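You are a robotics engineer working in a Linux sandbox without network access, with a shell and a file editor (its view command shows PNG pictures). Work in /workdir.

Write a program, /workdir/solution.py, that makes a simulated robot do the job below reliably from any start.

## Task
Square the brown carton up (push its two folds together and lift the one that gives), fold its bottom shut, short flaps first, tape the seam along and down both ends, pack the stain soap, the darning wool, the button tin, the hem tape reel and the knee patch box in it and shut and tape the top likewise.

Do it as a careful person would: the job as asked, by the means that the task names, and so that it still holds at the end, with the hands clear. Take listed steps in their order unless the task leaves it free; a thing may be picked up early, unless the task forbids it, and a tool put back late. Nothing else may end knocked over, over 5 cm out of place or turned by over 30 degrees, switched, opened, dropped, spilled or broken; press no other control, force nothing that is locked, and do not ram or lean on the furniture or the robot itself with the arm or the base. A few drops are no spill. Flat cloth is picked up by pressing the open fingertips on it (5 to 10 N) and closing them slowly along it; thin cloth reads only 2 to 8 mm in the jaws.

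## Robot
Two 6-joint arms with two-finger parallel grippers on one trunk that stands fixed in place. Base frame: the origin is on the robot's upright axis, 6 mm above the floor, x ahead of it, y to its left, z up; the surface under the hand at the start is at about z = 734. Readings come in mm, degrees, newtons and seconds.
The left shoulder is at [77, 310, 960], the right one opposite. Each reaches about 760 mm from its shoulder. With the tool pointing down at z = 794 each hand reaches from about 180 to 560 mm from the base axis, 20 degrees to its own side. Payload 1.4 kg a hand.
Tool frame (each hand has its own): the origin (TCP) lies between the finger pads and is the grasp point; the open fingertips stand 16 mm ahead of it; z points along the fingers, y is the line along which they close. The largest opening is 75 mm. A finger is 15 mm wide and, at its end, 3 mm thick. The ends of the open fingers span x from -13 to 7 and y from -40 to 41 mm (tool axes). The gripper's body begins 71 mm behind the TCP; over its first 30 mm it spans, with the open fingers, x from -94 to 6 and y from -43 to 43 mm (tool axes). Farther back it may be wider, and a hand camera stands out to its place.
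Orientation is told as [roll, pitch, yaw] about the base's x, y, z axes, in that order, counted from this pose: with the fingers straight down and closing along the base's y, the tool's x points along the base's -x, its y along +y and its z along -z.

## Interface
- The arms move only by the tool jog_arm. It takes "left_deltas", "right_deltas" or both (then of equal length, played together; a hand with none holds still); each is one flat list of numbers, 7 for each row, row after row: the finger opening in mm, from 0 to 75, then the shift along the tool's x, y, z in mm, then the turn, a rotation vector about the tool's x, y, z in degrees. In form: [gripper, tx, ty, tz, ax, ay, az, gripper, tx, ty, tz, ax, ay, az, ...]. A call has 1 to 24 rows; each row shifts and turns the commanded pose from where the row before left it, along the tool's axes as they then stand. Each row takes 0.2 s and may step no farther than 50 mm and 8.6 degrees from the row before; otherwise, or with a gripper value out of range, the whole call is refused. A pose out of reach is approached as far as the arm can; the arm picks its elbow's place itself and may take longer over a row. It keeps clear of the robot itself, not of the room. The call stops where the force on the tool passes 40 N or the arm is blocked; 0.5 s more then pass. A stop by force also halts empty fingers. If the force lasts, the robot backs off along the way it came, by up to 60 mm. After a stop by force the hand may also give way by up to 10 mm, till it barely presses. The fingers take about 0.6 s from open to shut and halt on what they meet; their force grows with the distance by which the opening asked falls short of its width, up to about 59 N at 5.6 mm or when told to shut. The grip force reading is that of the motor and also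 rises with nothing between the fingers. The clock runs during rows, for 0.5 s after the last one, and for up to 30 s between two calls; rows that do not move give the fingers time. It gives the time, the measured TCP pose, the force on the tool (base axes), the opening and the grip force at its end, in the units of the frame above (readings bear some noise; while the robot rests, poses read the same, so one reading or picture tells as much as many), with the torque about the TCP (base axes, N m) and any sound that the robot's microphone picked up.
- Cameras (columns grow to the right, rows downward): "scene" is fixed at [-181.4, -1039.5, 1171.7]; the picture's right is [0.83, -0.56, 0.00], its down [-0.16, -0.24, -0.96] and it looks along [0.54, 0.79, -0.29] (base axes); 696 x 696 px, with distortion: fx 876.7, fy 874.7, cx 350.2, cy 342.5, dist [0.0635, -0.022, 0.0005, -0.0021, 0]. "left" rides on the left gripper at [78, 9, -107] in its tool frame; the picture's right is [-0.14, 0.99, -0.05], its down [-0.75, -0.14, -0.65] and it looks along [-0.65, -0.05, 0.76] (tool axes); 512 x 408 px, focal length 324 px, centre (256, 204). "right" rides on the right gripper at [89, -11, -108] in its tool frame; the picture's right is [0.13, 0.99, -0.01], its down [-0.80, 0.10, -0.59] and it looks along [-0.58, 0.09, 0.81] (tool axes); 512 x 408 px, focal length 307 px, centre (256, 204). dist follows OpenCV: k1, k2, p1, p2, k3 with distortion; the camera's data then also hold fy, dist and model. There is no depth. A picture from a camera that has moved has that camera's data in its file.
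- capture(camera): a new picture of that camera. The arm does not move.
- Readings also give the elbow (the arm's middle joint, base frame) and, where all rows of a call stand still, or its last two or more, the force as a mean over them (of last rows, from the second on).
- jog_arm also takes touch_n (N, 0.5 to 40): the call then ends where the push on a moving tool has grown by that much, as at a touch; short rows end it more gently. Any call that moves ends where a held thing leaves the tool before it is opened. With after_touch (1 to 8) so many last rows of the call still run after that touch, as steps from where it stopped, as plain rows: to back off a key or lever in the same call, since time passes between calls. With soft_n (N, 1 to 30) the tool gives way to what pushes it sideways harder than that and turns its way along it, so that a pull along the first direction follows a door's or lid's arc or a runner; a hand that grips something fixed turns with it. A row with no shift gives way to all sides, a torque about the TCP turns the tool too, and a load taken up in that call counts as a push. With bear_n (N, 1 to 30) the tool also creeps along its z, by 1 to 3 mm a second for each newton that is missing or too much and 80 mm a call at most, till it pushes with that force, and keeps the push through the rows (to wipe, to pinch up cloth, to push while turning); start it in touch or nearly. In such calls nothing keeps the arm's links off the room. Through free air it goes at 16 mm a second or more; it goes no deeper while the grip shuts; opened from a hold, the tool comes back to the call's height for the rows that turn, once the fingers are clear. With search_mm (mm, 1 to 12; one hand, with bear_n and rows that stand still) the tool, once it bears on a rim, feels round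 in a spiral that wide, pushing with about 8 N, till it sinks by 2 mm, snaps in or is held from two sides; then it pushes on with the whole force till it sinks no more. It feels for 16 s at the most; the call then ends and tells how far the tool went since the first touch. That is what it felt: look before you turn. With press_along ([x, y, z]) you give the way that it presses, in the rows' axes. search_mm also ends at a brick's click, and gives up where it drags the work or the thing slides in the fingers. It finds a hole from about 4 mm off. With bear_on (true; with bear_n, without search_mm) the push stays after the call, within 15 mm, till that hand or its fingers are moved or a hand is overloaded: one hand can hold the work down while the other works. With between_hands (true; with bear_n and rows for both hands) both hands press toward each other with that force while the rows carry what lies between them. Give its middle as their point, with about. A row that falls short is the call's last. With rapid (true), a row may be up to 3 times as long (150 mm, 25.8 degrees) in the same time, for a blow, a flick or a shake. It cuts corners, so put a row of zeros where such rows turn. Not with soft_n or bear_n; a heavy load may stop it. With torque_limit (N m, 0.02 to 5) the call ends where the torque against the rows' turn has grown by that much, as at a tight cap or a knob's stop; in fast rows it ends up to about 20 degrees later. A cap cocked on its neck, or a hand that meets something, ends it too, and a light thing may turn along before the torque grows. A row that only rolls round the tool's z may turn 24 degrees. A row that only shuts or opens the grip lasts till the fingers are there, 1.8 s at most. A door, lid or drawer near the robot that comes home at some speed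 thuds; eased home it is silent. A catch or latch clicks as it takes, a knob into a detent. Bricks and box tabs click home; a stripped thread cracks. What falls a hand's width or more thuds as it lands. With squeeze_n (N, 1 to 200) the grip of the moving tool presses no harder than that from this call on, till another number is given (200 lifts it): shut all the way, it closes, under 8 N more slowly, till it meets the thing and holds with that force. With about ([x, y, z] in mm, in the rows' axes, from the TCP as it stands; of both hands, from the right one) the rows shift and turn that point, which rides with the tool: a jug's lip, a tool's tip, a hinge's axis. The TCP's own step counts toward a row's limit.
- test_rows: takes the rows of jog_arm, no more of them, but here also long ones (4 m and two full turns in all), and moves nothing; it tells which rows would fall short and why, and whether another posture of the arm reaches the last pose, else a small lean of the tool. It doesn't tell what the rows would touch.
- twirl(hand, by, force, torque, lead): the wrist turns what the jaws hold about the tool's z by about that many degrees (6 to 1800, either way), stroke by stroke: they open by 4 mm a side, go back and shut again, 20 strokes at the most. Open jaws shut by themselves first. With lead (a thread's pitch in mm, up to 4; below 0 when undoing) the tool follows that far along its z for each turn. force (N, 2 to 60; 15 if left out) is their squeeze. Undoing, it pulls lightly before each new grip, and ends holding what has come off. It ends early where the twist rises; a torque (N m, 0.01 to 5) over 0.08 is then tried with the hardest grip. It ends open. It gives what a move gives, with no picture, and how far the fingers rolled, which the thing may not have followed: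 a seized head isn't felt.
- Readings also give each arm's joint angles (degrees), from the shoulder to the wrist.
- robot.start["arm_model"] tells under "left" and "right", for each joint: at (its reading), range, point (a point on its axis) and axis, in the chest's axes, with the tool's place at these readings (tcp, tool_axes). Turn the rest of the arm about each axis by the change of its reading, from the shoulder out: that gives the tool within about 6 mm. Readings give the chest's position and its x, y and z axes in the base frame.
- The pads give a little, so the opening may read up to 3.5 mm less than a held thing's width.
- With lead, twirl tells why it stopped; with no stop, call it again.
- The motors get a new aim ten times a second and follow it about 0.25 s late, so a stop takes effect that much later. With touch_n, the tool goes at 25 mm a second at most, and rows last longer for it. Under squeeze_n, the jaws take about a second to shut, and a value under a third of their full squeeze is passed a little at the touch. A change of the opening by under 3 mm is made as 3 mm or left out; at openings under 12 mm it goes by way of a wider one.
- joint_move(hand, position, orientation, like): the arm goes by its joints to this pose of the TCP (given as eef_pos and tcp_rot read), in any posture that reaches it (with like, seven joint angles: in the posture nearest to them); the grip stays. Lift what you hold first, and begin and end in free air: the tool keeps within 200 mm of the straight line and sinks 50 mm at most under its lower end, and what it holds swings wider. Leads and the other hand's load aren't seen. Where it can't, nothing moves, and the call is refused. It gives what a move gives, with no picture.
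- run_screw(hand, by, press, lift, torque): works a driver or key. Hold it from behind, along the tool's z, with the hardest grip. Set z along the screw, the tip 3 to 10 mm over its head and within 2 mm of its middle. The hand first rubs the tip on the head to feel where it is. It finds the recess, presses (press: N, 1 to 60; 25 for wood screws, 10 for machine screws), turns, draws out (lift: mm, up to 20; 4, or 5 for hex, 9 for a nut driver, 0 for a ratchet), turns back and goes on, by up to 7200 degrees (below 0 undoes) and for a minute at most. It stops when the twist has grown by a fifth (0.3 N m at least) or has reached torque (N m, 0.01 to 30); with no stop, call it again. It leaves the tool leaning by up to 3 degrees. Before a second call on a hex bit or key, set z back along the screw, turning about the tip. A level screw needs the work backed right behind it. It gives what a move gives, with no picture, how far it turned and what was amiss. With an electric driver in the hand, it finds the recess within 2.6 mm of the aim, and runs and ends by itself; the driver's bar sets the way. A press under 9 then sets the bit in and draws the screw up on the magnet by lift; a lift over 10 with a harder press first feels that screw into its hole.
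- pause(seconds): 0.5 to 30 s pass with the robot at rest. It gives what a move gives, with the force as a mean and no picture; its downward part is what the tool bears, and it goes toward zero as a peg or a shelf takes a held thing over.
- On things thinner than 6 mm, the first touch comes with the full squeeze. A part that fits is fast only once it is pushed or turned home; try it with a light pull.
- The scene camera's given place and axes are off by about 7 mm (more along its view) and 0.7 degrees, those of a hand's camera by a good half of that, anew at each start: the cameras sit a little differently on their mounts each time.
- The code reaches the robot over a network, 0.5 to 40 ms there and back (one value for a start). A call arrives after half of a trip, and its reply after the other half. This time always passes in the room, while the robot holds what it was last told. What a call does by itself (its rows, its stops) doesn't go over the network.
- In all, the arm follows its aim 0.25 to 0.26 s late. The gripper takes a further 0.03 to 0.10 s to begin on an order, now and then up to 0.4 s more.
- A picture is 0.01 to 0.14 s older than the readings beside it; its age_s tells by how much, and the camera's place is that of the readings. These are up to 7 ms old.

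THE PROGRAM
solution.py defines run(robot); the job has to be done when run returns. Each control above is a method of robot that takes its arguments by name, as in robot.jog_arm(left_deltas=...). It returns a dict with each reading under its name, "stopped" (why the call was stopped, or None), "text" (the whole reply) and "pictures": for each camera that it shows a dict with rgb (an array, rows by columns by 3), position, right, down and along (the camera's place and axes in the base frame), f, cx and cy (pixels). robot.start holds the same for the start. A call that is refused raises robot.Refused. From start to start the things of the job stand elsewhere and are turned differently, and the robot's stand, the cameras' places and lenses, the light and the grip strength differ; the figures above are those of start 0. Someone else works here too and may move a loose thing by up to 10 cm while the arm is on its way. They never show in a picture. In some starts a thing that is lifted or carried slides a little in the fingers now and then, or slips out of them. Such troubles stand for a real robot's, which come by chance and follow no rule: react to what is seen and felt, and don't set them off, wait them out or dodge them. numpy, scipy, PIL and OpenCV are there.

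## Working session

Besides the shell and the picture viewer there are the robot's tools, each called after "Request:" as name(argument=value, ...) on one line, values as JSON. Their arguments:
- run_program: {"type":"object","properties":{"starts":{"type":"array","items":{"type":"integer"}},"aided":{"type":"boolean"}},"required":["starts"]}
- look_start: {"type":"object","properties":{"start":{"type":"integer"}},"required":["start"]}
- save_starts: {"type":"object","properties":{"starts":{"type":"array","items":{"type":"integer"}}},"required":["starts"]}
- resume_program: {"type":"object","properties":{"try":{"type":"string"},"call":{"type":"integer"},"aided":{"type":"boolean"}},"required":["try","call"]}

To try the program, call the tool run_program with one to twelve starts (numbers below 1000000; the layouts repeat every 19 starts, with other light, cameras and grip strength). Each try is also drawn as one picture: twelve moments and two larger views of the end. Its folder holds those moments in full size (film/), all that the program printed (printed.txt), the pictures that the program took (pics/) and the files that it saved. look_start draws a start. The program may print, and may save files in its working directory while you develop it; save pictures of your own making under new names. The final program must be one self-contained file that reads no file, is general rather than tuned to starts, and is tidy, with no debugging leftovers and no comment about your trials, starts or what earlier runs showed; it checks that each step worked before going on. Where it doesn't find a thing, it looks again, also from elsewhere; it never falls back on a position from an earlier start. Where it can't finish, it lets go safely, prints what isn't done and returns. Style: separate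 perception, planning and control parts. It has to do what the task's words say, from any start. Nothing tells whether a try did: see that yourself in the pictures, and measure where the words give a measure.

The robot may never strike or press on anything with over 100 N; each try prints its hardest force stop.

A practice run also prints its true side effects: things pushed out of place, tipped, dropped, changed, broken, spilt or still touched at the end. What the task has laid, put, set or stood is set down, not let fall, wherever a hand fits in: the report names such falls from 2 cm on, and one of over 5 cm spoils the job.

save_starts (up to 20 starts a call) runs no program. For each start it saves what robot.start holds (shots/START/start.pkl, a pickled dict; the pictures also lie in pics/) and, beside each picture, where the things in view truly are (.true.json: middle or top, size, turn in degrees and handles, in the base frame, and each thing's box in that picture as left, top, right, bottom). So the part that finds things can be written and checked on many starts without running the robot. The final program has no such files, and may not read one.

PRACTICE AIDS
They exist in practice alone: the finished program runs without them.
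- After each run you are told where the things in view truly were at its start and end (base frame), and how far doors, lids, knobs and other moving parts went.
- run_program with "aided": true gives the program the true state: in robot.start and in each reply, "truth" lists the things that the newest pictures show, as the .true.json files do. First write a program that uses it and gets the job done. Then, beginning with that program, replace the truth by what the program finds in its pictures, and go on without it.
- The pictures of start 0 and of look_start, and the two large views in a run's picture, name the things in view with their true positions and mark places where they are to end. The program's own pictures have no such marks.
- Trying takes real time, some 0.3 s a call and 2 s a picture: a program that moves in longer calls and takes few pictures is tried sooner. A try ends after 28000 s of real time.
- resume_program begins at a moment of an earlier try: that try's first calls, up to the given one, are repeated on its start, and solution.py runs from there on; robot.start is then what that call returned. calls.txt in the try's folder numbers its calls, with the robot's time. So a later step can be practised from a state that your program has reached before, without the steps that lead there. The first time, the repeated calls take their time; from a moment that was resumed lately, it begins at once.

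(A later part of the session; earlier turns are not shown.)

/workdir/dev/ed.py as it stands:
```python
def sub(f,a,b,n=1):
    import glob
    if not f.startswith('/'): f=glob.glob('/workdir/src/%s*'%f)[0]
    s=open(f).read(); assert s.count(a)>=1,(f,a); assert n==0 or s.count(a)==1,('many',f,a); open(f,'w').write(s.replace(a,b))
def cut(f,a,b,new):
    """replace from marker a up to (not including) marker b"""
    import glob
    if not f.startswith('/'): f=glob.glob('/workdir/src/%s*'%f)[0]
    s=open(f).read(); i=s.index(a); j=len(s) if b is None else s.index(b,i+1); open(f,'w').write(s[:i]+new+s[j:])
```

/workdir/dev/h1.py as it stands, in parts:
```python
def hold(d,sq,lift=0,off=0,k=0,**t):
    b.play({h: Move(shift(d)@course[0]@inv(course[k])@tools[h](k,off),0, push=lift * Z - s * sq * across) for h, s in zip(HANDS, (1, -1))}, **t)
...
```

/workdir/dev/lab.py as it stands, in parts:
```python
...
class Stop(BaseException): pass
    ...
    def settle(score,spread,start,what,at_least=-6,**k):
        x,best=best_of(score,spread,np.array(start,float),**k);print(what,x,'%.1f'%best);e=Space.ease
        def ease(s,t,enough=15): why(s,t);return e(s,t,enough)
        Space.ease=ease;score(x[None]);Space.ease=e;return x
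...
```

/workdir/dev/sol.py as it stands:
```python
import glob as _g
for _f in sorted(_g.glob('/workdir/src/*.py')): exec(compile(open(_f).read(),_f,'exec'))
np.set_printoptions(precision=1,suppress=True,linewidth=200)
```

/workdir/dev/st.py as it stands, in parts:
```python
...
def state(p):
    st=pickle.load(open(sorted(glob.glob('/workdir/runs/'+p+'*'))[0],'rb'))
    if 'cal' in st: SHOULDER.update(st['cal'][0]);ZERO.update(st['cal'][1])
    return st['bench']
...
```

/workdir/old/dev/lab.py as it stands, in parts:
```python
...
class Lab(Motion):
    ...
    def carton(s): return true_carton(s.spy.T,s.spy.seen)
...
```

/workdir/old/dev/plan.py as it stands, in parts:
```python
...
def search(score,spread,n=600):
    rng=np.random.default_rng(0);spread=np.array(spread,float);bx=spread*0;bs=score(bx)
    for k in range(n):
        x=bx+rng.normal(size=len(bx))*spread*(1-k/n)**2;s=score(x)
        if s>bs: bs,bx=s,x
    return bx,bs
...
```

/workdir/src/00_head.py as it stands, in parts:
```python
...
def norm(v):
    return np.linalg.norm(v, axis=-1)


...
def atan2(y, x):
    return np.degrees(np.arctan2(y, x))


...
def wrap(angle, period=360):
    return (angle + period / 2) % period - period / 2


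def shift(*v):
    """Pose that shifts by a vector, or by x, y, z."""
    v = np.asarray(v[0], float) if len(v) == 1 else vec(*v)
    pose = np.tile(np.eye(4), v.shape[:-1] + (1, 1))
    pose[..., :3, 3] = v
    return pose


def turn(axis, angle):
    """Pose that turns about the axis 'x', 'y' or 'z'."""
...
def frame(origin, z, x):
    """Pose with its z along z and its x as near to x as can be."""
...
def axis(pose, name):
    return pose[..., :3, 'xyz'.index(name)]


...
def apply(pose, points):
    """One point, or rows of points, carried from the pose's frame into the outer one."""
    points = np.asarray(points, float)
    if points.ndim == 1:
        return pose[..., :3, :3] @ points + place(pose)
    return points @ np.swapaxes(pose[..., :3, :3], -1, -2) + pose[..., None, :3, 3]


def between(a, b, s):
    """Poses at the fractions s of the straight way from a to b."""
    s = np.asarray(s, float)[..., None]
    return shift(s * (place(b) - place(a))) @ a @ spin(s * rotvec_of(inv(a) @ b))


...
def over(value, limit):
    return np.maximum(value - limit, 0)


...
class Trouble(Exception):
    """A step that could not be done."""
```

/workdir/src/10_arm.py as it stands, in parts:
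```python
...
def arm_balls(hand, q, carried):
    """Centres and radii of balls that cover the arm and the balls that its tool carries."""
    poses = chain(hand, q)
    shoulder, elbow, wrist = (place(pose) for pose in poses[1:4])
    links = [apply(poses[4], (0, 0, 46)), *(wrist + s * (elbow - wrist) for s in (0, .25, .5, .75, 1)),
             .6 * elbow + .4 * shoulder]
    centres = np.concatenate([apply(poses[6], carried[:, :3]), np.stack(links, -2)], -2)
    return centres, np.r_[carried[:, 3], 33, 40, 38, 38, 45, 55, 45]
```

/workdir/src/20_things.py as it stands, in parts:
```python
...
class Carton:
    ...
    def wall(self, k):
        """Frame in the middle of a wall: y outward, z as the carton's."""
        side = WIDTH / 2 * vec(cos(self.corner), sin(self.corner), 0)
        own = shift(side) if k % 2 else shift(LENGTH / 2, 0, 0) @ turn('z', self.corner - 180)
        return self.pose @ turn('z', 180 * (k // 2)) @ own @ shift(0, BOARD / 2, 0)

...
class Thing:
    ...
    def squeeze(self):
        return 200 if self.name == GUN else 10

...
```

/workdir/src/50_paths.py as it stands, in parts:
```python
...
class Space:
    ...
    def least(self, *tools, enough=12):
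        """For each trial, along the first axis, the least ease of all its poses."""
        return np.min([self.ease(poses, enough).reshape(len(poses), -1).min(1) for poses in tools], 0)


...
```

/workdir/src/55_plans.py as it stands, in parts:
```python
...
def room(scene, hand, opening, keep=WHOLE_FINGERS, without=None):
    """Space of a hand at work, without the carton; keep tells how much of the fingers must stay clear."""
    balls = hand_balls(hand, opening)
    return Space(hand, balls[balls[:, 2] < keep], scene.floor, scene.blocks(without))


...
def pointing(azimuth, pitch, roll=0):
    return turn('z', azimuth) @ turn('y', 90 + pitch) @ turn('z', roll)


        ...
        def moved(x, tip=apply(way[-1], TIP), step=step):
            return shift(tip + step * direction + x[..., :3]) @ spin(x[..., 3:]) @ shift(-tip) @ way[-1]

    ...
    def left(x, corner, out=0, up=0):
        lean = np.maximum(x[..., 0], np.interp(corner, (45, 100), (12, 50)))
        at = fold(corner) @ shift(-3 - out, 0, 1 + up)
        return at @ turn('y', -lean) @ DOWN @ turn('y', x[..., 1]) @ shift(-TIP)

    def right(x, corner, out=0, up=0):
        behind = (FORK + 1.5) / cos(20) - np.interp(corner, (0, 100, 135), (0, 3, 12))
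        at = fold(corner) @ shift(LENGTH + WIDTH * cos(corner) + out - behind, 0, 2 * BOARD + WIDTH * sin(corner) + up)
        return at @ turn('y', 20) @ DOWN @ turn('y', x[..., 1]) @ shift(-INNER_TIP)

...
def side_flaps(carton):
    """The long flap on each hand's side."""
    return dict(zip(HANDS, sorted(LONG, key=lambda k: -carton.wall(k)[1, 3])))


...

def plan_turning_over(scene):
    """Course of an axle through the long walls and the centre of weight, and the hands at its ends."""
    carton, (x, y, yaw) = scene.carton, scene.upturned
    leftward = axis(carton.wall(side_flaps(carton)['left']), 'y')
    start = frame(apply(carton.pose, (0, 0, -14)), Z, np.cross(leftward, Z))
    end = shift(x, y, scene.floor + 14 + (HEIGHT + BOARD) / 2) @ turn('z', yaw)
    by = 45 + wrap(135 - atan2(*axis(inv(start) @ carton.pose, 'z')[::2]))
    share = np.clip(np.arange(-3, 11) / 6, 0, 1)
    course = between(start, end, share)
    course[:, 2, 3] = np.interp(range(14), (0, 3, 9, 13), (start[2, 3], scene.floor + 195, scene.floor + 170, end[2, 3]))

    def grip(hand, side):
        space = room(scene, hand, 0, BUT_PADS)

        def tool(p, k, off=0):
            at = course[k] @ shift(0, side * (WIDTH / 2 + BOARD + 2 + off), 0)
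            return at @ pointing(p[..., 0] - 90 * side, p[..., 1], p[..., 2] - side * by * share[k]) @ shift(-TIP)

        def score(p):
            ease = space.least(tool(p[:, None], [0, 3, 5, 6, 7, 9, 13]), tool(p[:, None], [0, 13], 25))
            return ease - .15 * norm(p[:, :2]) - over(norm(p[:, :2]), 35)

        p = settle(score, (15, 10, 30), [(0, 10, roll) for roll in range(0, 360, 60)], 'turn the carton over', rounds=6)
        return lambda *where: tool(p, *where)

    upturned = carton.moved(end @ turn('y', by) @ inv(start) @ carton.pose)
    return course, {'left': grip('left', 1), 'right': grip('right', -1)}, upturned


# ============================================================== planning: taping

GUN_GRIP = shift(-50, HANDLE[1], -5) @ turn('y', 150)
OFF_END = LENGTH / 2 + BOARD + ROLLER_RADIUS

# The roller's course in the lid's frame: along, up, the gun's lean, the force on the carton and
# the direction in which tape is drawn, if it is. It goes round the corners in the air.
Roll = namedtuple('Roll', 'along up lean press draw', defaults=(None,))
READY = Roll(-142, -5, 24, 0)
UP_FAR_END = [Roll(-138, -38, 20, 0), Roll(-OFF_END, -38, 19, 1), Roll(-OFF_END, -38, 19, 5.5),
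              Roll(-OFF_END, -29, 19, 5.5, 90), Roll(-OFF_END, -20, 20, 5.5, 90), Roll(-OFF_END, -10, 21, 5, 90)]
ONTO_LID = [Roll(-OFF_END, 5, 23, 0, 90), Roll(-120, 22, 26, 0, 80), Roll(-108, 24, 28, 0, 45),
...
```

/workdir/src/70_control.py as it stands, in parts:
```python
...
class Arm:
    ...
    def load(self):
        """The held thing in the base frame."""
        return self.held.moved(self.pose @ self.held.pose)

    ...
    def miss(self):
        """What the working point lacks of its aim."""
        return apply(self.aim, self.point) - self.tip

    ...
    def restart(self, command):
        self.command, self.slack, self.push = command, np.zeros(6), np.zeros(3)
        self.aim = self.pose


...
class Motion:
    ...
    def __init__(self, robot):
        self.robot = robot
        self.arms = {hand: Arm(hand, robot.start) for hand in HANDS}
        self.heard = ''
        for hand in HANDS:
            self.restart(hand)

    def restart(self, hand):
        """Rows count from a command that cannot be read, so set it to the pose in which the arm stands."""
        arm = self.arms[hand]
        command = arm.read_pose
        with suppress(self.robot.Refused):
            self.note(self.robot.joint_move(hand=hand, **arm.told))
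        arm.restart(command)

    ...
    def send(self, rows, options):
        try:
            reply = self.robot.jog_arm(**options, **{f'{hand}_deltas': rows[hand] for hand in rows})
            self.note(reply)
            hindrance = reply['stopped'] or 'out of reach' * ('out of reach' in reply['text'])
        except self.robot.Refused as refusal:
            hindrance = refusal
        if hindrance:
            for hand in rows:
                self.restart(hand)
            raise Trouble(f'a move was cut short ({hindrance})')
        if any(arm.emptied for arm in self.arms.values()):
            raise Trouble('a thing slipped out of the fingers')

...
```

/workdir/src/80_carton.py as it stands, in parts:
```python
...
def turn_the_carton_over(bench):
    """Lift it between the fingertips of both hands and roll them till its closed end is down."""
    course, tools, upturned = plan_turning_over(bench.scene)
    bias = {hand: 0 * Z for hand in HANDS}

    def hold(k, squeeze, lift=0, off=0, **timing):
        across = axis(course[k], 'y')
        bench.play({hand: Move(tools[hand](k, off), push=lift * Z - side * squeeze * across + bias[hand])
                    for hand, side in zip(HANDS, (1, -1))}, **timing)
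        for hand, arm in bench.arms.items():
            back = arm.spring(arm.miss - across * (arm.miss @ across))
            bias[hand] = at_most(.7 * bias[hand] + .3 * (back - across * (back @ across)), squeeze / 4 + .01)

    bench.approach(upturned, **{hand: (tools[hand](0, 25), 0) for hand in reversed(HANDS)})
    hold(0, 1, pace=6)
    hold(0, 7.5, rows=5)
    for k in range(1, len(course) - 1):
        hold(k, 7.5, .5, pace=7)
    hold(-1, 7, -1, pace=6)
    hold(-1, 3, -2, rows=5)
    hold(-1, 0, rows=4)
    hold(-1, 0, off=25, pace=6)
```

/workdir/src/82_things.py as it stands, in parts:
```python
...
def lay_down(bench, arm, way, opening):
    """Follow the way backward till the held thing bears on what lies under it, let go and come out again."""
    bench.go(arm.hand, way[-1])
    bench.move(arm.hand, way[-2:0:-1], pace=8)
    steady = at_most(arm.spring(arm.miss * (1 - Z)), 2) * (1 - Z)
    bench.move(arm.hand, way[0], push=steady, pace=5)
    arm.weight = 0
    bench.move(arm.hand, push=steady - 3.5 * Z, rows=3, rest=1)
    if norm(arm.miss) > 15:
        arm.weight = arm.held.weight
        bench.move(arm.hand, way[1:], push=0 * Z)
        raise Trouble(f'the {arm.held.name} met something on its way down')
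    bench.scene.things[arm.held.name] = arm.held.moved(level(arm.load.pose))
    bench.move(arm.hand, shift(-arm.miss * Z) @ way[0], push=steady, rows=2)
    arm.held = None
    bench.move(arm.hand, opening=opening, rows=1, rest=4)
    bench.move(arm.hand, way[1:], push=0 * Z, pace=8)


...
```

```bash
cd /workdir; cat dev/lab.py; cat dev/st.py; cat dev/use; cat dev/sum; cat dev/dryall
```

```text
"""dev harness: truth-backed finders, logs, dumps, marks for resuming, dry runs"""
import glob,sys,os,pickle,json,time,traceback,copy
import sol
from sol import *
def I(v): return '['+' '.join('%d'%x for x in np.round(np.ravel(v)))+']'
WALLS=('right','back','left','front')
TRUE={GUN:'red tape gun',TRAY:'goods board'}
def true_carton(T,seen,flipped=False):
    g=lambda n:seen.get(n,{}).get('now',0)
    th=[T[n]['now'] if n!='back wall' else 180-T[n]['now'] for n in('right wall','left wall','back wall') if n in T] or [g('right wall')]
    c=Carton(np.eye(4),float(np.mean(th)),tuple(g(w+' bottom flap') for w in WALLS),tuple(g(w+' top flap') for w in WALLS));A=[];B=[]
    for k,w in enumerate(WALLS):
        n='brown carton' if k==3 else w+' wall'
        if n in T: A.append(place(c.wall(k)));B.append(T[n]['centre'])
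        for lo,e in enumerate((' bottom flap',' top flap')):
            if w+e in T: A+=[place(c.flap(k,None,lo)),place(c.flap_block(k,None,lo).pose)];B+=[T[w+e]['pivot'],T[w+e]['centre']]
    if len(A)<4: return None if T is seen else true_carton(seen,seen,flipped)
    A,B=np.array(A),np.array(B);R=spin(Rotation.align_vectors(B-B.mean(0),A-A.mean(0))[0].as_rotvec(degrees=True));c=replace(c,pose=shift(B.mean(0))@R@shift(-A.mean(0)))
    return c.other_end() if flipped else c
def half_turned(c):
    r=lambda a:(a[2],a[3],a[0],a[1]);return Carton(c.pose@turn('z',180),c.corner,r(c.upper),r(c.lower))
def like(c,g):
    if c is None: return None
    return max((c,half_turned(c),c.other_end(),half_turned(c.other_end())),key=lambda o:np.trace((inv(g.pose)@o.pose)[:3,:3])-np.abs(np.r_[o.lower]-g.lower).sum()/60)
def true_thing(T,name,guess=None):
    t=T.get(TRUE.get(name,name))
    if t is None: return None
    yaw=t['yaw']+(90 if t['size'][1]>t['size'][0]+5 else 0)
    if guess is None or t['tilt']<2: 
        if guess is not None and name!=GUN: yaw=heading(guess.pose)+wrap(yaw-heading(guess.pose),180)*(not SHAPES[name][0].drum)
        return Thing(name,shift(t['centre'])@turn('z',yaw))
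    G=guess.pose
    if name!=GUN: return Thing(name,shift(t['centre']-place(G))@G)
    from scipy.optimize import least_squares
    def res(x):
        P=G@shift(x[:3])@spin(x[3:]);return np.r_[place(P)-t['centre'],apply(P,HANDLE)-t['handles'][0],wrap(heading(P)-t['yaw'])*norm(P[:2,0]),acos(P[2,2])-t['tilt'],x[3:]*.02]
    x=least_squares(res,np.zeros(6)).x;return Thing(name,G@shift(x[:3])@spin(x[3:]))
def cs(c): return 'none' if c is None else 'C%s y%.0f t%.0f sq%.0f u%s'%(I(place(c.pose)),heading(c.pose),acos(c.pose[2,2]),c.corner,I(c.upper))+(' l'+I(c.lower) if np.abs(wrap(np.r_[c.lower],90)).max()>3 else '')
def ts(t): return 'none' if t is None else '%s y%.0f'%(I(place(t.pose)),heading(t.pose))
class Spy:
    def __init__(s,robot,P): s.rb=robot;s.start=robot.start;s.r=dict(robot.start);s.n=0;s.Refused=getattr(robot,'Refused',KeyError);s.seen={};s.T={};s.P=P;s.up(s.r)
    def up(s,r):
        if 'truth' in r: s.T={t['name'].replace('brown carton ',''):t for t in r['truth']};s.seen.update(s.T)
    def __getattr__(s,name):
        def f(**k):
            r=getattr(s.rb,name)(**k);s.n+=1;s.r.update(r);s.up(r)
            ex=[l for l in r['text'].split('\n') if l and not l.startswith(('time','left_','right_','chest','left joints allow','right joints allow','taken'))]
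            if ex: s.P('  #',s.n,ex)
            return r
        return f
class Stop(BaseException): pass
FINDERS=('find_scene','find_carton','find_thing','find_held','still_there')
def run(robot,real=(),resume=None,until=None,calls=10**6,snap=True,first=None):
    dry=isinstance(robot,Dry);f=robot.out if dry else open('log.txt','w');t0=time.time()
    lagf=None if dry else open('lag.txt','w')
    def P(*a): print(*a,file=f,flush=True)
    spy=Spy(robot,P);aided='truth' in robot.start;state=dict(step=0);real=FINDERS if real=='all' else real
    def say(*a):
        P('!!',*a)
        if not dry: print(spy.n,*a)
    sol.print=say
    if not dry and robot.start.get('time',9)>1:
        S=robot.start
        def far(p):
            A=pickle.load(open(p,'rb'))['bench']['arms'];return sum(norm(place(A[h].read_pose)-S[h+'_eef_pos']) if h+'_eef_pos' in S else norm(place(A[h].read_pose@A[h].told_mount)-S['pictures'][h]['position']) if h in S['pictures'] else 0 for h in HANDS)
        resume=min(glob.glob('/workdir/runs/%s*/s_*.pkl'%(resume or '')),key=far);P('resumed',resume,far(resume))
        st=pickle.load(open(resume,'rb'));bench=Bench.__new__(Bench);bench.__dict__.update(st['bench'],robot=spy,at_work=(),wary=True);spy.n=st['n'];spy.seen={**st['seen'],**spy.seen};state=st['state']
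        for h,a in bench.arms.items():
            if 'cal' in st: SHOULDER[h],ZERO[h]=st['cal'][0][h],st['cal'][1][h]
            else: ZERO[h],a.sag=a.zero,np.zeros(6)
    else: bench=Bench(spy)
    def tc(g=None):
        g=g or (bench.scene and bench.scene.carton)
        if dry and g: return g
        c=true_carton(spy.T,spy.seen) if aided and not dry else None
        return like(c,g) if g else c
    def t_scene(views):
        if dry: return robot.scene
        things={n:true_thing(spy.seen,n) for n in SHAPES}
        return Scene(float(spy.seen['brown carton']['foot_top_z'][0]),true_carton(spy.seen,spy.seen),things) if all(things.values()) else None
    def t_thing(views,scene,g,*a): return g if dry else true_thing(spy.seen,g.name,g)
    def t_still(views,scene,body,*a):
        t=tc() if isinstance(body,Carton) else t_thing(views,scene,body);return norm(place(t.pose)-place(body.pose))<6
    truth=dict(find_scene=t_scene,find_carton=lambda v,s,g:tc(g[0]),find_thing=t_thing,find_held=lambda v,g:t_thing(v,0,g),still_there=t_still)
    def finder(name):
        own=ORIG.get(name)
        def g(*a):
            t=truth[name](*a) if aided else None;c0=time.process_time()
            for v in a[0]: v.__dict__.pop('edges',0)
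            if not dry: pickle.dump((a,t),open('d_%04d_%s.pkl'%(spy.n,name),'wb'))
            r=own(*a) if name in real else t
            sh=lambda x:cs(x) if isinstance(x,Carton) else ts(x) if isinstance(x,Thing) else '%.1f %s %s'%(x.floor,cs(x.carton),[ts(q) for q in x.things.values()]) if isinstance(x,Scene) else x
            P(spy.n,'==',name,sh(r),*(['(%.1fs)'%(time.process_time()-c0)] if name in real else []),*(['\n      true',sh(t)] if name in real and aided else []),*(['was',ts(a[1])] if name=='find_held' else []));return r
        return g
    for name in FINDERS: setattr(sol,name,finder(name))
    def cal(views):
        if dry: return {h:robot.rng.normal(size=15)*USUAL_ERRORS*(robot.k>18) for h in HANDS}
        pickle.dump(views,open('d_%04d_calibrate.pkl'%spy.n,'wb'));e=ORIG['calibrate'](views);P('cal',e);return e
    sol.calibrate=cal
    def take_(b,thing,pick):
        if dry: robot.width[pick.hand]=thing.width
        return ORIG['take'](b,thing,pick)
    sol.take=take_
    def mark(tag):
        P('MARK',spy.n,tag,'sim %.0f real %.0f'%(spy.r.get('time',0),time.time()-t0))
        if not dry: pickle.dump(dict(bench={k:v for k,v in bench.__dict__.items() if k!='robot' and not callable(v)},n=spy.n,seen=spy.seen,state=state,cal=(dict(SHOULDER),dict(ZERO))),open('s_%04d.pkl'%spy.n,'wb'))
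        else: pickle.dump(bench.scene,open('/workdir/view/dry/%s_%d.pkl'%(robot.k,spy.n),'wb'))
        if spy.n>calls or until and (until==tag or until=='%d%s'%(state['step'],tag)): raise Stop
    def play(moves,**k):
        fr=sys._getframe(1)
        while fr.f_code.co_name in('move','push','hold','travel'): fr=fr.f_back
        try: Motion.play(bench,moves,**k)
        finally:
            o=[spy.n,'%s:%d'%(fr.f_code.co_name[:8],fr.f_lineno)]
            if aided and not dry and bench.scene:
                c=cs(tc((bench.scene.doubts+[None])[0]))
                if c!=state.get('c'): o.append(c)
                state['c']=c
            for h in moves:
                a=bench.arms[h]
                if not dry: print(spy.n,int(h=='right'),int(fr.f_code.co_name in('go','park')),a.weight,*np.round(np.r_[a.read,a.lag,a.slack,a.push],3),file=lagf,flush=True)
                o+=[h[0].upper()+I(a.tip)]+(['q'+I(inverse(h,a.aim))] if dry else ['m'+I(a.miss),'F'+I(a.force),'g%.0f'%a.gap])
                if a.held and aided and not dry:
                    g=a.held.moved(a.pose@a.held.pose);t=true_thing(spy.T,g.name,g)
                    if t: o.append('held'+I(place(t.pose)-place(g.pose)))
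            P(*o)
    bench.play=play
    def attempt(act,*d): mark(act.__name__);return Bench.attempt(bench,act,*d)
    bench.attempt=attempt
    def pack_(b,name): mark(name);return ORIG['pack'](b,name)
    sol.pack=pack_
    def stepper(k,fn):
        def g(b): state['step']=k;mark('step');fn(b)
        return g
    sol.STEPS=[(w,stepper(k,fn)) for k,(w,fn) in enumerate(ORIG['STEPS'])][state['step']:];sol.Bench=lambda r:bench
    try:
        if first: exec(open('/workdir/dev/'+first).read() if first.endswith('.py') else first,dict(vars(sol),b=bench,bench=bench,Stop=Stop,P=P,spy=spy,mark=mark,I=I))
        sol.run(spy)
    except Stop: P('stopped')
    except Exception: P(traceback.format_exc());print(traceback.format_exc()[-600:])
    sol.Bench=Bench;P('END',spy.n,'sim %.0f real %.0f cpu %.0f'%(spy.r.get('time',0),time.time()-t0,time.process_time()))
ORIG=dict(vars(sol))
def why(space,tools):
    """which limit binds at each pose"""
    for T in np.reshape(tools,(-1,4,4)):
        q=inverse(space.hand,T);c,r=arm_balls(space.hand,q,space.carried);B=BODY+space.blocks;D=np.array([(block_distance(c,[b])-r).reshape(-1,len(r)).min(0) for b in B]);i,j=np.unravel_index(D.argmin(),D.shape)
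        print(space.hand[0],I(place(T)),'q',I(q),'room %.0f floor %.0f block %.0f (#%d %s ball %s) all %.0f'%(joint_room(q),(c[:,2]-r).min()-space.floor,D.min(),i,B[i].paint,I(space.carried[j]) if j<len(space.carried) else j-len(space.carried),space.clearance(q)))
def verbose():
    def settle(score,spread,start,what,at_least=-6,**k):
        x,best=best_of(score,spread,np.array(start,float),**k);print(what,x,'%.1f'%best);e=Space.ease
        def ease(s,t,enough=15): why(s,t);return e(s,t,enough)
        Space.ease=ease;score(x[None]);Space.ease=e;return x
    sol.settle=settle
class Dry:
    def __init__(s,k,out):
        s.out=out;s.k=k;s.rng=np.random.default_rng(k);k%=19;s.start=pickle.load(open(f'/workdir/shots/{k}/start.pkl','rb'));T={}
        for c in['scene','left','right']:
            for t in json.load(open(f'/workdir/shots/{k}/pics/000_{c}.true.json'))['things']: T.setdefault(t['name'].replace('brown carton ',''),t)
        fs=[g for g in glob.glob('/workdir/runs/*/d_*_find_scene.pkl') if int(g.split('start')[1].split('/')[0])%19==k];fs=[t for t in(pickle.load(open(g,'rb'))[1] for g in fs[:3]) if t]
        if fs: s.scene=Scene(fs[0].floor,fs[0].carton,fs[0].things)
        else:
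            c=true_carton(T,T);z=round(c.left_fold[2,3]);th={n:true_thing(T,n) for n in SHAPES};p=np.mean([T[n]['centre'] for n in GOODS if n in T],0);g=apply(c.left_fold,(530,0,29));print('missing',[n for n in th if not th[n]],file=out)
            th[GUN]=th[GUN] or Thing(GUN,shift(np.clip(g[0]-40,400,510),*g[1:])@turn('z',-15));th[TRAY]=th[TRAY] or Thing(TRAY,shift(*p[:2],z+3))
            s.scene=Scene(z,c,{n:t or Thing(n,shift(p+(0,120,0))) for n,t in th.items()})
        s.start['truth']=list(T.values());s.a={h:Arm(h,s.start) for h in HANDS};s.c={h:s.a[h].command for h in HANDS};s.r=dict(s.start);s.width=dict(left=3,right=3)
    def reply(s,**k):
        r=s.r;r.update(text='taken heard snap',stopped=None,pictures={});r['time']+=.5+.2*max(len(k.get(h+'_deltas',[])) for h in HANDS)/7
        for h in HANDS:
            for d in np.reshape(k.get(h+'_deltas',[]),(-1,7)):
                assert 0<=d[0]<=75 and np.isfinite(d).all(),d
                s.c[h]=T=s.c[h]@shift(d[1:4])@spin(d[4:]);a=told_joints(h,T);g=1 if h=='right' else -1
                if d[0]>r[h+'_opening']+1 and r[h+'_opening']==s.width[h]: s.width[h]=3
                r[h+'_opening']=max(d[0],s.width[h])
                r[h+'_eef_pos']=list(place(T));r[h+'_tcp_rot']=list(Rotation.from_matrix((T@turn('y',180))[:3,:3]).as_euler('xyz',degrees=True));r[h+'_joint angles']=[g*a[0],a[1],0,a[2]+90,a[3],90-g*a[4],g*a[5]]
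            C=s.c[h]@s.a[h].told_mount;r['pictures'][h]=dict(s.start['pictures'][h],position=place(C),along=axis(C,'z'),right=axis(C,'x'))
        return r
    jog_arm=pause=capture=joint_move=reply
if __name__=='__main__':
    os.makedirs('/workdir/view/dry',exist_ok=True);row=Arm.row;sol.FRICTION=sol.FRICTION*1e-3;sol.DRAG=sol.DRAG*0
    def free(s,aim,opening,push): s.weight=0;return row(s,aim,opening,0*push)
    Arm.row=free
    for k in sys.argv[1:]:
        t=time.time();fn='/workdir/view/dry/%s.txt'%k;run(Dry(int(k),open(fn,'w')));L=open(fn).read().split('\n');bad=[l[3:] for l in L if l.startswith('!!')]
        print(k,L[-2],'%.0fs'%(time.time()-t),[b[-70:] for b in dict.fromkeys(bad)],flush=True)
from sol import *
import sol,lab,pickle,glob
from lab import I,cs
np.set_printoptions(precision=1,suppress=True,linewidth=170)
def state(p):
    st=pickle.load(open(sorted(glob.glob('/workdir/runs/'+p+'*'))[0],'rb'))
    if 'cal' in st: SHOULDER.update(st['cal'][0]);ZERO.update(st['cal'][1])
    return st['bench']
def dry(k,n=0):
    fs=sorted(glob.glob('/workdir/view/dry/%d_*.pkl'%k),key=lambda f:int(f.split('_')[-1][:-4]));return [s for s in (pickle.load(open(f,'rb')) for f in fs) if s][n]
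#!/bin/bash
# dev/use "until='3step', real='all'"   (resume state is found by the hands' places)
printf "import sys; sys.path.insert(0,'/workdir/dev')\nimport lab\ndef run(robot): lab.run(robot,%s)\n" "$1" > /workdir/solution.py
#!/usr/bin/env python3
# dev/sum RUN [start] [from]: story of runs; finder results with (error vs truth)
import sys,glob,re
import numpy as np
N=lambda s:np.array([float(x) for x in re.findall(r'-?\d+',s)])
for d in sorted(glob.glob('/workdir/runs/%s_start%s'%(sys.argv[1],(sys.argv[2:]+['*'])[0]))):
    print('==',d.split('/')[-1]);L=open(d+'/log.txt').read().split('\n');off=None;o='';fr=int((sys.argv[3:]+[0])[0]);on=not fr
    for i,l in enumerate(L):
        w=l.split();tr=L[i+1].strip()[5:] if i+1<len(L) and L[i+1].startswith('      true') else ''
        if l.startswith('MARK'):
            if not on and int(w[1])>=fr: on=True;o=''
            if w[2]!='step': o+='\n%s %s'%(w[1],w[2].split('_')[0]+('L' if 'long' in l else ''))
        elif l.startswith(('!!','END','Trace','  #')) or 'Error' in l:
            if 'heard: rip' not in l: o+=' {%s}'%l.strip().replace('!! ','').replace('Setback: ','')[-60:]
        elif '== find_carton' in l:
            s=l.split('find_carton ')[1].split(' (')[0];o+=' > '+re.sub(r' t(0|1) ',' ',s)
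            if tr and s=='none': o+=' TRUE '+tr
            elif tr:
                e=N(s)[:10]-N(tr)[:10];e[3]=(e[3]+180)%360-180
                if off is None: off=e[:3].copy();o+=' off%s'%off.astype(int)
                e[:3]-=off
                if np.abs(e).max()>6: o+=' ERR%s'%e.astype(int)
        elif '== still_there' in l and (w[3]!='True'): o+=' moved?'
        elif re.search('== find_(thing|held|scene)',l) and ('None' in l or 'none' in l): o+=' %s:None'%w[2][5:]
    print(re.sub(' +',' ',o.strip()))
#!/bin/bash
cd /workdir; (dev/py dev/lab.py 0 1 2 3 4 5 6 7 8 9 > /tmp/o1 2>&1 &  dev/py dev/lab.py 10 11 12 13 14 15 16 17 18 > /tmp/o2 2>&1; wait); cat /tmp/o1 /tmp/o2 | sed 's/The carton is packed and sealed./OK/; s/Setback: //g; s/no posture was found to/NP/g; s/real.*cpu [0-9]*//' | cut -c1-300
```

```bash
cd /workdir; cat src/00_head.py
```

```text
"""Square, close, tape, pack and seal a carton with a two-armed robot.

Units are mm, degrees and newtons. Poses are 4 x 4 matrices in the base frame;
most functions also take stacks of them.
"""
from collections import namedtuple
from contextlib import suppress
from dataclasses import dataclass, replace
from functools import cache, cached_property, partial
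from itertools import compress, product

import cv2
import numpy as np
from scipy.spatial.transform import Rotation

# ============================================================== geometry

X, Y, Z = np.eye(3)
inv = np.linalg.inv


def vec(*parts):
    return np.stack(np.broadcast_arrays(*parts), -1).astype(float)


def norm(v):
    return np.linalg.norm(v, axis=-1)


def unit(v):
    return v / norm(v)[..., None]


def cos(angle):
    return np.cos(np.radians(angle))


def sin(angle):
    return np.sin(np.radians(angle))


def atan2(y, x):
    return np.degrees(np.arctan2(y, x))


def acos(x):
    return np.degrees(np.arccos(np.clip(x, -1, 1)))


def wrap(angle, period=360):
    return (angle + period / 2) % period - period / 2


def shift(*v):
    """Pose that shifts by a vector, or by x, y, z."""
    v = np.asarray(v[0], float) if len(v) == 1 else vec(*v)
    pose = np.tile(np.eye(4), v.shape[:-1] + (1, 1))
    pose[..., :3, 3] = v
    return pose


def turn(axis, angle):
    """Pose that turns about the axis 'x', 'y' or 'z'."""
    i, j = {'x': (1, 2), 'y': (2, 0), 'z': (0, 1)}[axis]
    pose = np.tile(np.eye(4), np.shape(angle) + (1, 1))
    pose[..., i, i] = pose[..., j, j] = cos(angle)
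    pose[..., j, i] = sin(angle)
    pose[..., i, j] = -pose[..., j, i]
    return pose


def spin(rotvec):
    """Pose that turns by a rotation vector."""
    rotvec = np.array(rotvec, float)
    pose = np.tile(np.eye(4), rotvec.shape[:-1] + (1, 1))
    axes = Rotation.from_rotvec(rotvec.reshape(-1, 3), degrees=True).as_matrix()
    pose[..., :3, :3] = axes.reshape(rotvec.shape + (3,))
    return pose


def rotvec_of(pose):
    axes = np.array(pose[..., :3, :3]).reshape(-1, 3, 3)
    return Rotation.from_matrix(axes).as_rotvec(degrees=True).reshape(pose.shape[:-2] + (3,))


def frame(origin, z, x):
    """Pose with its z along z and its x as near to x as can be."""
    origin, z, x = np.broadcast_arrays(origin, z, x)
    z = unit(z)
    y = unit(np.cross(z, x))
    pose = shift(origin)
    pose[..., :3, :3] = np.stack([np.cross(y, z), y, z], -1)
    return pose


def place(pose):
    return pose[..., :3, 3]


def axis(pose, name):
    return pose[..., :3, 'xyz'.index(name)]


def heading(pose):
    return atan2(pose[..., 1, 0], pose[..., 0, 0])


def apply(pose, points):
    """One point, or rows of points, carried from the pose's frame into the outer one."""
    points = np.asarray(points, float)
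    if points.ndim == 1:
        return pose[..., :3, :3] @ points + place(pose)
    return points @ np.swapaxes(pose[..., :3, :3], -1, -2) + pose[..., None, :3, 3]


def between(a, b, s):
    """Poses at the fractions s of the straight way from a to b."""
    s = np.asarray(s, float)[..., None]
    return shift(s * (place(b) - place(a))) @ a @ spin(s * rotvec_of(inv(a) @ b))


def level(pose, height=None):
    """The pose without its lean, at its own height or another."""
    return shift(*place(pose)[:2], pose[2, 3] if height is None else height) @ turn('z', heading(pose))


def over(value, limit):
    return np.maximum(value - limit, 0)


def at_most(v, size):
    return v * size / max(norm(v), size)


Block = namedtuple('Block', 'pose half paint drum', defaults=(None, False))
CORNERS = np.array(list(product((-1, 1), repeat=3)))


def corners_of(blocks):
    return np.concatenate([apply(block.pose, CORNERS * block.half) for block in blocks], -2)


def block_distance(points, blocks):
    """Signed distance from each point to the nearest block; a drum is round about its z."""
    x, y, z = np.ascontiguousarray(np.moveaxis(points, -1, 0), np.float32)
    nearest = np.full(x.shape, np.inf, np.float32)
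    for pose, half, _, drum in blocks:
        back = np.moveaxis(np.float32(inv(pose)), (-2, -1), (0, 1))[..., None]
        u, v, w = (np.abs(a * x + b * y + c * z + d) for a, b, c, d in back[:3])
        if drum:
            u, v = np.sqrt(u * u + v * v), 0 * v
        u, v, w = u - float(half[0]), v - float(half[1]), w - float(half[2])
        outside = np.sqrt(over(u, 0)**2 + over(v, 0)**2 + over(w, 0)**2)
        nearest = np.minimum(nearest, outside + np.minimum(np.maximum(np.maximum(u, v), w), 0))
    return nearest


def best_of(score, spread, start=0, rounds=8, count=120):
    """Parameters with the highest score, and that score, by a narrowing random search."""
    rng = np.random.default_rng(0)
    spread = np.array(spread, float)
    kept = np.atleast_2d(start + 0 * spread)
    for k in range(rounds):
        size = count * (3 if k == 0 else 1)
        trials = kept[rng.integers(len(kept), size=size)] + rng.normal(size=(size, len(spread))) * spread * .62**k
        trials = np.r_[kept, trials]
        scores = score(trials)
        kept = trials[np.argsort(-scores)[:rounds + 1 - k]]
    return kept[0], scores.max()


class Trouble(Exception):
    """A step that could not be done."""
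```

```bash
cd /workdir; cp -r src old/src_ctx10; cat > dev/to1.py <<'E'
from st import *
import sys,re
def show(tag,sc):
    try: course,tools,up=plan_turning_over(sc)
    except Trouble as t: print(tag,t);return
    o=[]
    for h,side in zip(HANDS,(1,-1)):
        ns=np.array([tools[h](k)[:3,:3].T@(-side*axis(course[k],'y')) for k in (0,3,5,7,9,11,13)])
        e=room(sc,h,0,BUT_PADS).ease(np.array([tools[h](k) for k in range(14)])).min()
        o.append(h[0]+' '+' '.join('%d,%d'%tuple(100*n[:2]) for n in ns)+' e%.0f'%e)
    print(tag,' | '.join(o))
if sys.argv[1]=='runs':
  for d in sorted(glob.glob('/workdir/runs/067_*')):
    n=re.search(r'MARK (\d+) turn_the',open(d+'/log.txt').read())
    if n: show(d[-2:],state(d.split('/')[-1]+'/s_%04d'%int(n[1]))['scene'])
else:
  for k in range(19):
    n=re.search(r'MARK (\d+) turn_the',open('/workdir/view/dry/%d.txt'%k).read())
    show(k,pickle.load(open('/workdir/view/dry/%d_%s.pkl'%(k,n[1]),'rb')))
E
dev/py dev/to1.py runs; dev/py dev/to1.py dry
```

```text
26 l -8,11 -8,11 -14,-1 -6,-13 8,-11 8,-11 8,-11 e12 | r -37,21 -37,21 0,42 37,21 37,-21 37,-21 37,-21 e12
27 l -10,11 -10,11 -15,-2 -5,-14 9,-12 9,-12 9,-12 e13 | r -30,25 -30,25 6,39 37,14 31,-24 31,-24 31,-24 e12
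28 l -26,38 -26,38 -46,-3 -20,-42 26,-39 26,-39 26,-39 e14 | r -32,19 -32,19 0,38 33,18 33,-19 33,-19 33,-19 e12
29 l -12,17 -12,17 -20,-1 -8,-19 12,-17 12,-17 12,-17 e14 | r -45,23 -45,23 -2,51 42,27 45,-22 45,-22 45,-22 e12
30 l -15,9 -15,9 -15,-8 0,-17 15,-9 15,-9 15,-9 e15 | r -45,20 -45,20 -4,49 40,29 45,-20 45,-20 45,-20 e12
33 l -10,17 -10,17 -20,0 -9,-17 10,-17 10,-17 10,-17 e12 | r -30,29 -30,29 9,40 40,11 30,-28 30,-28 30,-28 e12
0 l -6,26 -6,26 -26,7 -19,-19 6,-26 6,-26 6,-26 e13 | r -32,22 -32,22 3,39 35,16 32,-22 32,-22 32,-22 e12
1 l -40,30 -40,30 -46,-19 -6,-50 40,-30 40,-30 40,-30 e14 | r -32,22 -32,22 3,39 35,16 32,-22 32,-22 32,-22 e12
2 l -14,26 -14,26 -30,0 -15,-26 14,-26 14,-26 14,-26 e15 | r -32,22 -32,22 3,39 35,16 32,-22 32,-22 32,-22 e12
3 l -36,36 -36,36 -49,-12 -13,-49 36,-36 36,-36 36,-36 e13 | r -31,24 -31,24 5,39 36,14 31,-24 31,-24 31,-24 e12
4 l -12,9 -12,9 -14,-6 -1,-15 12,-9 12,-9 12,-9 e14 | r -32,22 -32,22 3,39 35,17 32,-22 32,-22 32,-22 e12
5 l -11,10 -11,10 -14,-5 -2,-15 11,-10 11,-10 11,-10 e15 | r -32,20 -32,20 1,38 33,18 32,-20 32,-20 32,-20 e12
6 l -12,8 -12,8 -13,-6 -1,-15 12,-8 12,-8 12,-8 e14 | r -32,22 -32,22 3,39 35,16 32,-22 32,-22 32,-22 e12
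7 l -10,14 -10,14 -17,-1 -7,-16 10,-14 10,-14 10,-14 e13 | r -32,20 -32,20 1,38 34,18 32,-20 32,-20 32,-20 e12
8 l -12,8 -12,8 -13,-6 -1,-14 12,-8 12,-8 12,-8 e13 | r -32,21 -32,21 2,39 35,17 32,-21 32,-21 32,-21 e13
9 l -29,37 -29,37 -47,-6 -17,-44 29,-37 29,-37 29,-37 e12 | r -32,22 -32,22 3,39 35,17 32,-22 32,-22 32,-22 e12
10 l -10,16 -10,16 -19,0 -9,-17 10,-16 10,-16 10,-16 e15 | r -32,21 -32,21 2,38 34,17 32,-21 32,-21 32,-21 e12
11 l -11,12 -11,12 -16,-4 -4,-16 11,-12 11,-12 11,-12 e15 | r -32,22 -32,22 3,39 35,16 32,-22 32,-22 32,-22 e12
12 l -11,11 -11,11 -16,-4 -4,-15 11,-11 11,-11 11,-11 e15 | r -33,21 -33,21 2,39 35,17 33,-21 33,-21 33,-21 e13
13 l -11,9 -11,9 -13,-5 -1,-14 11,-9 11,-9 11,-9 e14 | r -32,21 -32,21 2,38 34,17 32,-21 32,-21 32,-21 e12
14 l -21,22 -21,22 -30,-7 -9,-30 21,-22 21,-22 21,-22 e12 | r -32,21 -32,21 2,38 35,16 32,-21 32,-21 32,-21 e12
15 l -12,8 -12,8 -13,-6 -1,-15 12,-8 12,-8 12,-8 e14 | r -35,22 -35,22 1,41 36,19 35,-22 35,-22 35,-22 e13
16 l -21,24 -21,24 -32,-6 -10,-31 21,-24 21,-24 21,-24 e14 | r -33,19 -33,19 0,39 33,19 33,-19 33,-19 33,-19 e12
17 l -29,33 -29,33 -44,-8 -14,-42 29,-33 29,-33 29,-33 e13 | r -33,20 -33,20 1,39 34,18 33,-20 33,-20 33,-20 e13
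18 l -30,36 -30,36 -47,-8 -16,-44 30,-36 30,-36 30,-36 e12 | r -32,21 -32,21 2,38 34,17 32,-21 32,-21 32,-21 e12
```

```bash
cd /workdir; cat dev/ed.py; cat > /tmp/e.py <<'E'
from ed import *
sub('10','''    links = [apply(poses[4], (0, 0, 46)), *(wrist + s * (elbow - wrist) for s in (0, .25, .5, .75, 1)),
             .6 * elbow + .4 * shoulder]
    centres = np.concatenate([apply(poses[6], carried[:, :3]), np.stack(links, -2)], -2)
    return centres, np.r_[carried[:, 3], 33, 40, 38, 38, 45, 55, 45]''','''    motor = apply(poses[4], [(0, 0, 46), (21, 0, 75), (-21, 0, 75), (0, 21, 75), (0, -21, 75)])
    links = [*(wrist + s * (elbow - wrist) for s in (0, .25, .5, .75, 1)), .6 * elbow + .4 * shoulder]
    centres = np.concatenate([apply(poses[6], carried[:, :3]), motor, np.stack(links, -2)], -2)
    return centres, np.r_[carried[:, 3], 33, 14, 14, 14, 14, 40, 38, 38, 45, 55, 45]''')
sub('70','''            for hand in rows:
                self.restart(hand)
            raise''','''            for hand in HANDS:
                self.restart(hand)
            raise''')
sub('20','return 200 if self.name == GUN else 10','return 200 if self.name == GUN else 22')
cut('55','def plan_turning_over','# ============================================================== planning: taping','''def plan_turning_over(scene):
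    """Course of an axle through the long walls and the centre of weight, and the hands at its ends.

    Only the pads grip, not the fingers' slick backs, so one hand must always be square to its wall:
    the left one at first, and the right one when the left has to rise clear of the goods.
    """
    carton, (x, y, yaw) = scene.carton, scene.upturned
    leftward = axis(carton.wall(side_flaps(carton)['left']), 'y')
    start = frame(apply(carton.pose, (0, 0, -14)), Z, np.cross(leftward, Z))
    end = shift(x, y, scene.floor + 14 + (HEIGHT + BOARD) / 2) @ turn('z', yaw)
    by = 45 + wrap(135 - atan2(*axis(inv(start) @ carton.pose, 'z')[::2]))
    share = np.clip(np.arange(-3, 11) / 6, 0, 1)
    course = between(start, end, share)
    course[:, 2, 3] = np.interp(range(14), (0, 3, 9, 13),
                                (start[2, 3], scene.floor + 195, scene.floor + 170, end[2, 3]))
    checked = [0, 3, 5, 7, 9, 11, 12, 13]

    def grip(hand, side, shifting, duty):
        space = room(scene, hand, 0, BUT_PADS)
        inward = -side * axis(course[checked], 'y') - .05 * Z

        def tool(p, k, off=0):
            tilt = p[..., :2] + p[..., 3:] * np.interp(k, *shifting)[..., None]
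            at = course[k] @ shift(0, side * (WIDTH / 2 + BOARD + 2 + off), 0)
            return at @ pointing(tilt[..., 0] - 90 * side, tilt[..., 1], p[..., 2] - side * by * share[k]) @ shift(-TIP)

        def score(p):
            poses = tool(p[:, None], checked)
            edgewise, flatwise = ((axis(poses, name) * inward).sum(-1) for name in 'xy')
            skew = np.max([np.abs(flatwise), .03 - edgewise, edgewise - .35], 0)
            ease = space.least(poses, tool(p[:, None], [0, 13], 25), enough=8)
            return ease - skew**2 @ duty - over(skew, .5).max(1) * 60 - .03 * norm(p[:, 3:])

        starts = [(0, 8, roll, 0, 5) for roll in range(0, 360, 60)]
        p = settle(score, (10, 6, 30, 8, 10), starts, 'turn the carton over', -10, rounds=9)
        return lambda *where: tool(p, *where)

    tools = {'left': grip('left', 1, ((10, 11, 12, 13), (0, .1, .5, 1)), (90, 90, 90, 90, 90, 90, 10, 3)),
             'right': grip('right', -1, ((3, 9), (0, 1)), (2, 2, 2, 2, 30, 60, 90, 90))}
    return course, tools, carton.moved(end @ turn('y', by) @ inv(start) @ carton.pose)


''')
sub('80','''        hold(k, 7.5, .5, pace=7)
''','''        hold(k, 7.5, .5, pace=7)
        if norm(bench.left.tip - bench.right.tip) < WIDTH - 10:
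            raise Trouble('the carton slipped')
''')
sub('82','''    if norm(arm.miss) > 15:
        arm.weight''','''    if arm.miss[2] < -18:
        arm.weight''')
E
dev/py /tmp/e.py; time dev/py dev/to1.py runs; dev/py dev/to1.py dry
```

```text
def sub(f,a,b,n=1):
    import glob
    if not f.startswith('/'): f=glob.glob('/workdir/src/%s*'%f)[0]
    s=open(f).read(); assert s.count(a)>=1,(f,a); assert n==0 or s.count(a)==1,('many',f,a); open(f,'w').write(s.replace(a,b))
def cut(f,a,b,new):
    """replace from marker a up to (not including) marker b"""
    import glob
    if not f.startswith('/'): f=glob.glob('/workdir/src/%s*'%f)[0]
    s=open(f).read(); i=s.index(a); j=len(s) if b is None else s.index(b,i+1); open(f,'w').write(s[:i]+new+s[j:])
26 l 0,2 0,2 -2,1 -2,-1 0,-2 0,-3 1,-7 e8 | r -41,26 -41,26 -5,43 25,30 38,3 38,3 38,3 e9
27 l -2,8 -2,8 -8,2 -6,-6 1,-8 2,-9 3,-12 e8 | r -36,23 -36,23 -4,42 30,30 44,-4 44,-4 44,-4 e14
28 l -8,2 -8,2 -6,-5 2,-8 8,-2 8,-5 13,-33 e7 | r -41,22 -41,22 -7,42 24,31 38,2 38,2 38,2 e8
29 l -6,9 -6,9 -11,0 -5,-10 6,-9 9,-9 36,-8 e8 | r -24,28 -24,28 2,34 25,22 35,-1 35,-1 35,-1 e10
30 l -5,3 -5,3 -5,-2 0,-5 4,-3 5,-3 10,-8 e8 | r -23,26 -23,26 2,33 24,22 35,-1 35,-1 35,-1 e8
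33 l 0,2 0,2 -2,1 -2,0 0,-2 0,-3 0,-10 e8 | r -24,30 -24,30 4,34 24,20 33,-1 33,-1 33,-1 e8
0 l -1,3 -1,3 -4,0 -2,-3 1,-3 1,-4 3,-12 e8 | r -21,28 -21,28 4,31 22,19 30,0 30,0 30,0 e8
1 l 0,5 0,5 -4,2 -4,-2 0,-5 0,-6 2,-23 e8 | r -21,28 -21,28 4,31 22,19 30,0 30,0 30,0 e8
2 l -1,5 -1,5 -5,1 -3,-4 1,-5 1,-7 4,-20 e8 | r -22,25 -22,25 1,31 23,21 34,-1 34,-1 34,-1 e10
3 l 0,2 0,2 -2,1 -2,-1 0,-2 0,-5 6,-32 e8 | r -20,26 -20,26 3,30 23,20 33,-1 33,-1 33,-1 e8
4 l -2,3 -2,3 -4,-1 -1,-4 2,-3 3,-3 7,-10 e8 | r -22,29 -22,29 4,31 22,19 30,0 30,0 30,0 e8
5 l -2,2 -2,2 -3,0 -1,-3 2,-2 2,-3 5,-13 e8 | r -25,23 -25,23 0,32 23,23 34,0 34,0 34,0 e11
6 l -2,2 -2,2 -3,-1 0,-3 2,-2 3,-3 9,-9 e8 | r -41,28 -41,28 -4,44 26,30 38,3 38,3 38,3 e9
7 l -2,3 -2,3 -3,0 -1,-3 2,-3 2,-3 5,-11 e8 | r -29,26 -29,26 -1,37 25,27 39,0 39,0 39,0 e9
8 l -3,2 -3,2 -3,-1 0,-4 3,-2 4,-3 14,-9 e8 | r -44,18 -44,18 -11,42 23,32 38,3 38,3 38,3 e9
9 l -2,3 -2,3 -3,0 -1,-3 2,-3 3,-6 10,-32 e8 | r -22,29 -22,29 4,31 22,19 30,0 30,0 30,0 e8
10 l -1,3 -1,3 -3,0 -2,-3 1,-3 1,-4 3,-12 e8 | r -21,24 -21,24 1,30 22,20 32,0 32,0 32,0 e8
11 l -2,4 -2,4 -5,0 -2,-4 2,-4 2,-4 8,-4 e8 | r -21,28 -21,28 4,31 22,19 30,0 30,0 30,0 e8
12 l -2,3 -2,3 -4,0 -1,-3 2,-3 3,-4 6,-12 e8 | r -46,15 -46,15 -13,42 22,33 36,3 36,3 36,3 e9
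13 l -2,3 -2,3 -4,0 -1,-3 2,-3 2,-4 5,-10 e8 | r -24,24 -24,24 0,31 22,21 31,0 31,0 31,0 e9
14 l 0,2 0,2 -2,1 -2,0 0,-2 0,-3 1,-12 e9 | r -25,23 -25,23 0,32 22,22 33,0 33,0 33,0 e8
15 l -2,2 -2,2 -3,-1 0,-3 2,-2 3,-3 9,-11 e8 | r -45,21 -45,21 -10,43 24,32 37,3 37,3 37,3 e8
16 l -1,4 -1,4 -4,0 -3,-3 1,-4 1,-5 1,-16 e8 | r -24,23 -24,23 0,31 22,22 32,0 32,0 32,0 e8
17 l -1,3 -1,3 -3,0 -1,-3 1,-3 2,-6 7,-32 e8 | r -25,23 -25,23 0,32 23,23 34,0 34,0 34,0 e11
18 l 0,2 0,2 -2,1 -2,-1 0,-2 0,-5 4,-31 e8 | r -24,23 -24,23 0,32 23,23 35,0 35,0 35,0 e11
real	0m2.150s
user	0m1.950s
sys	0m0.135s
```

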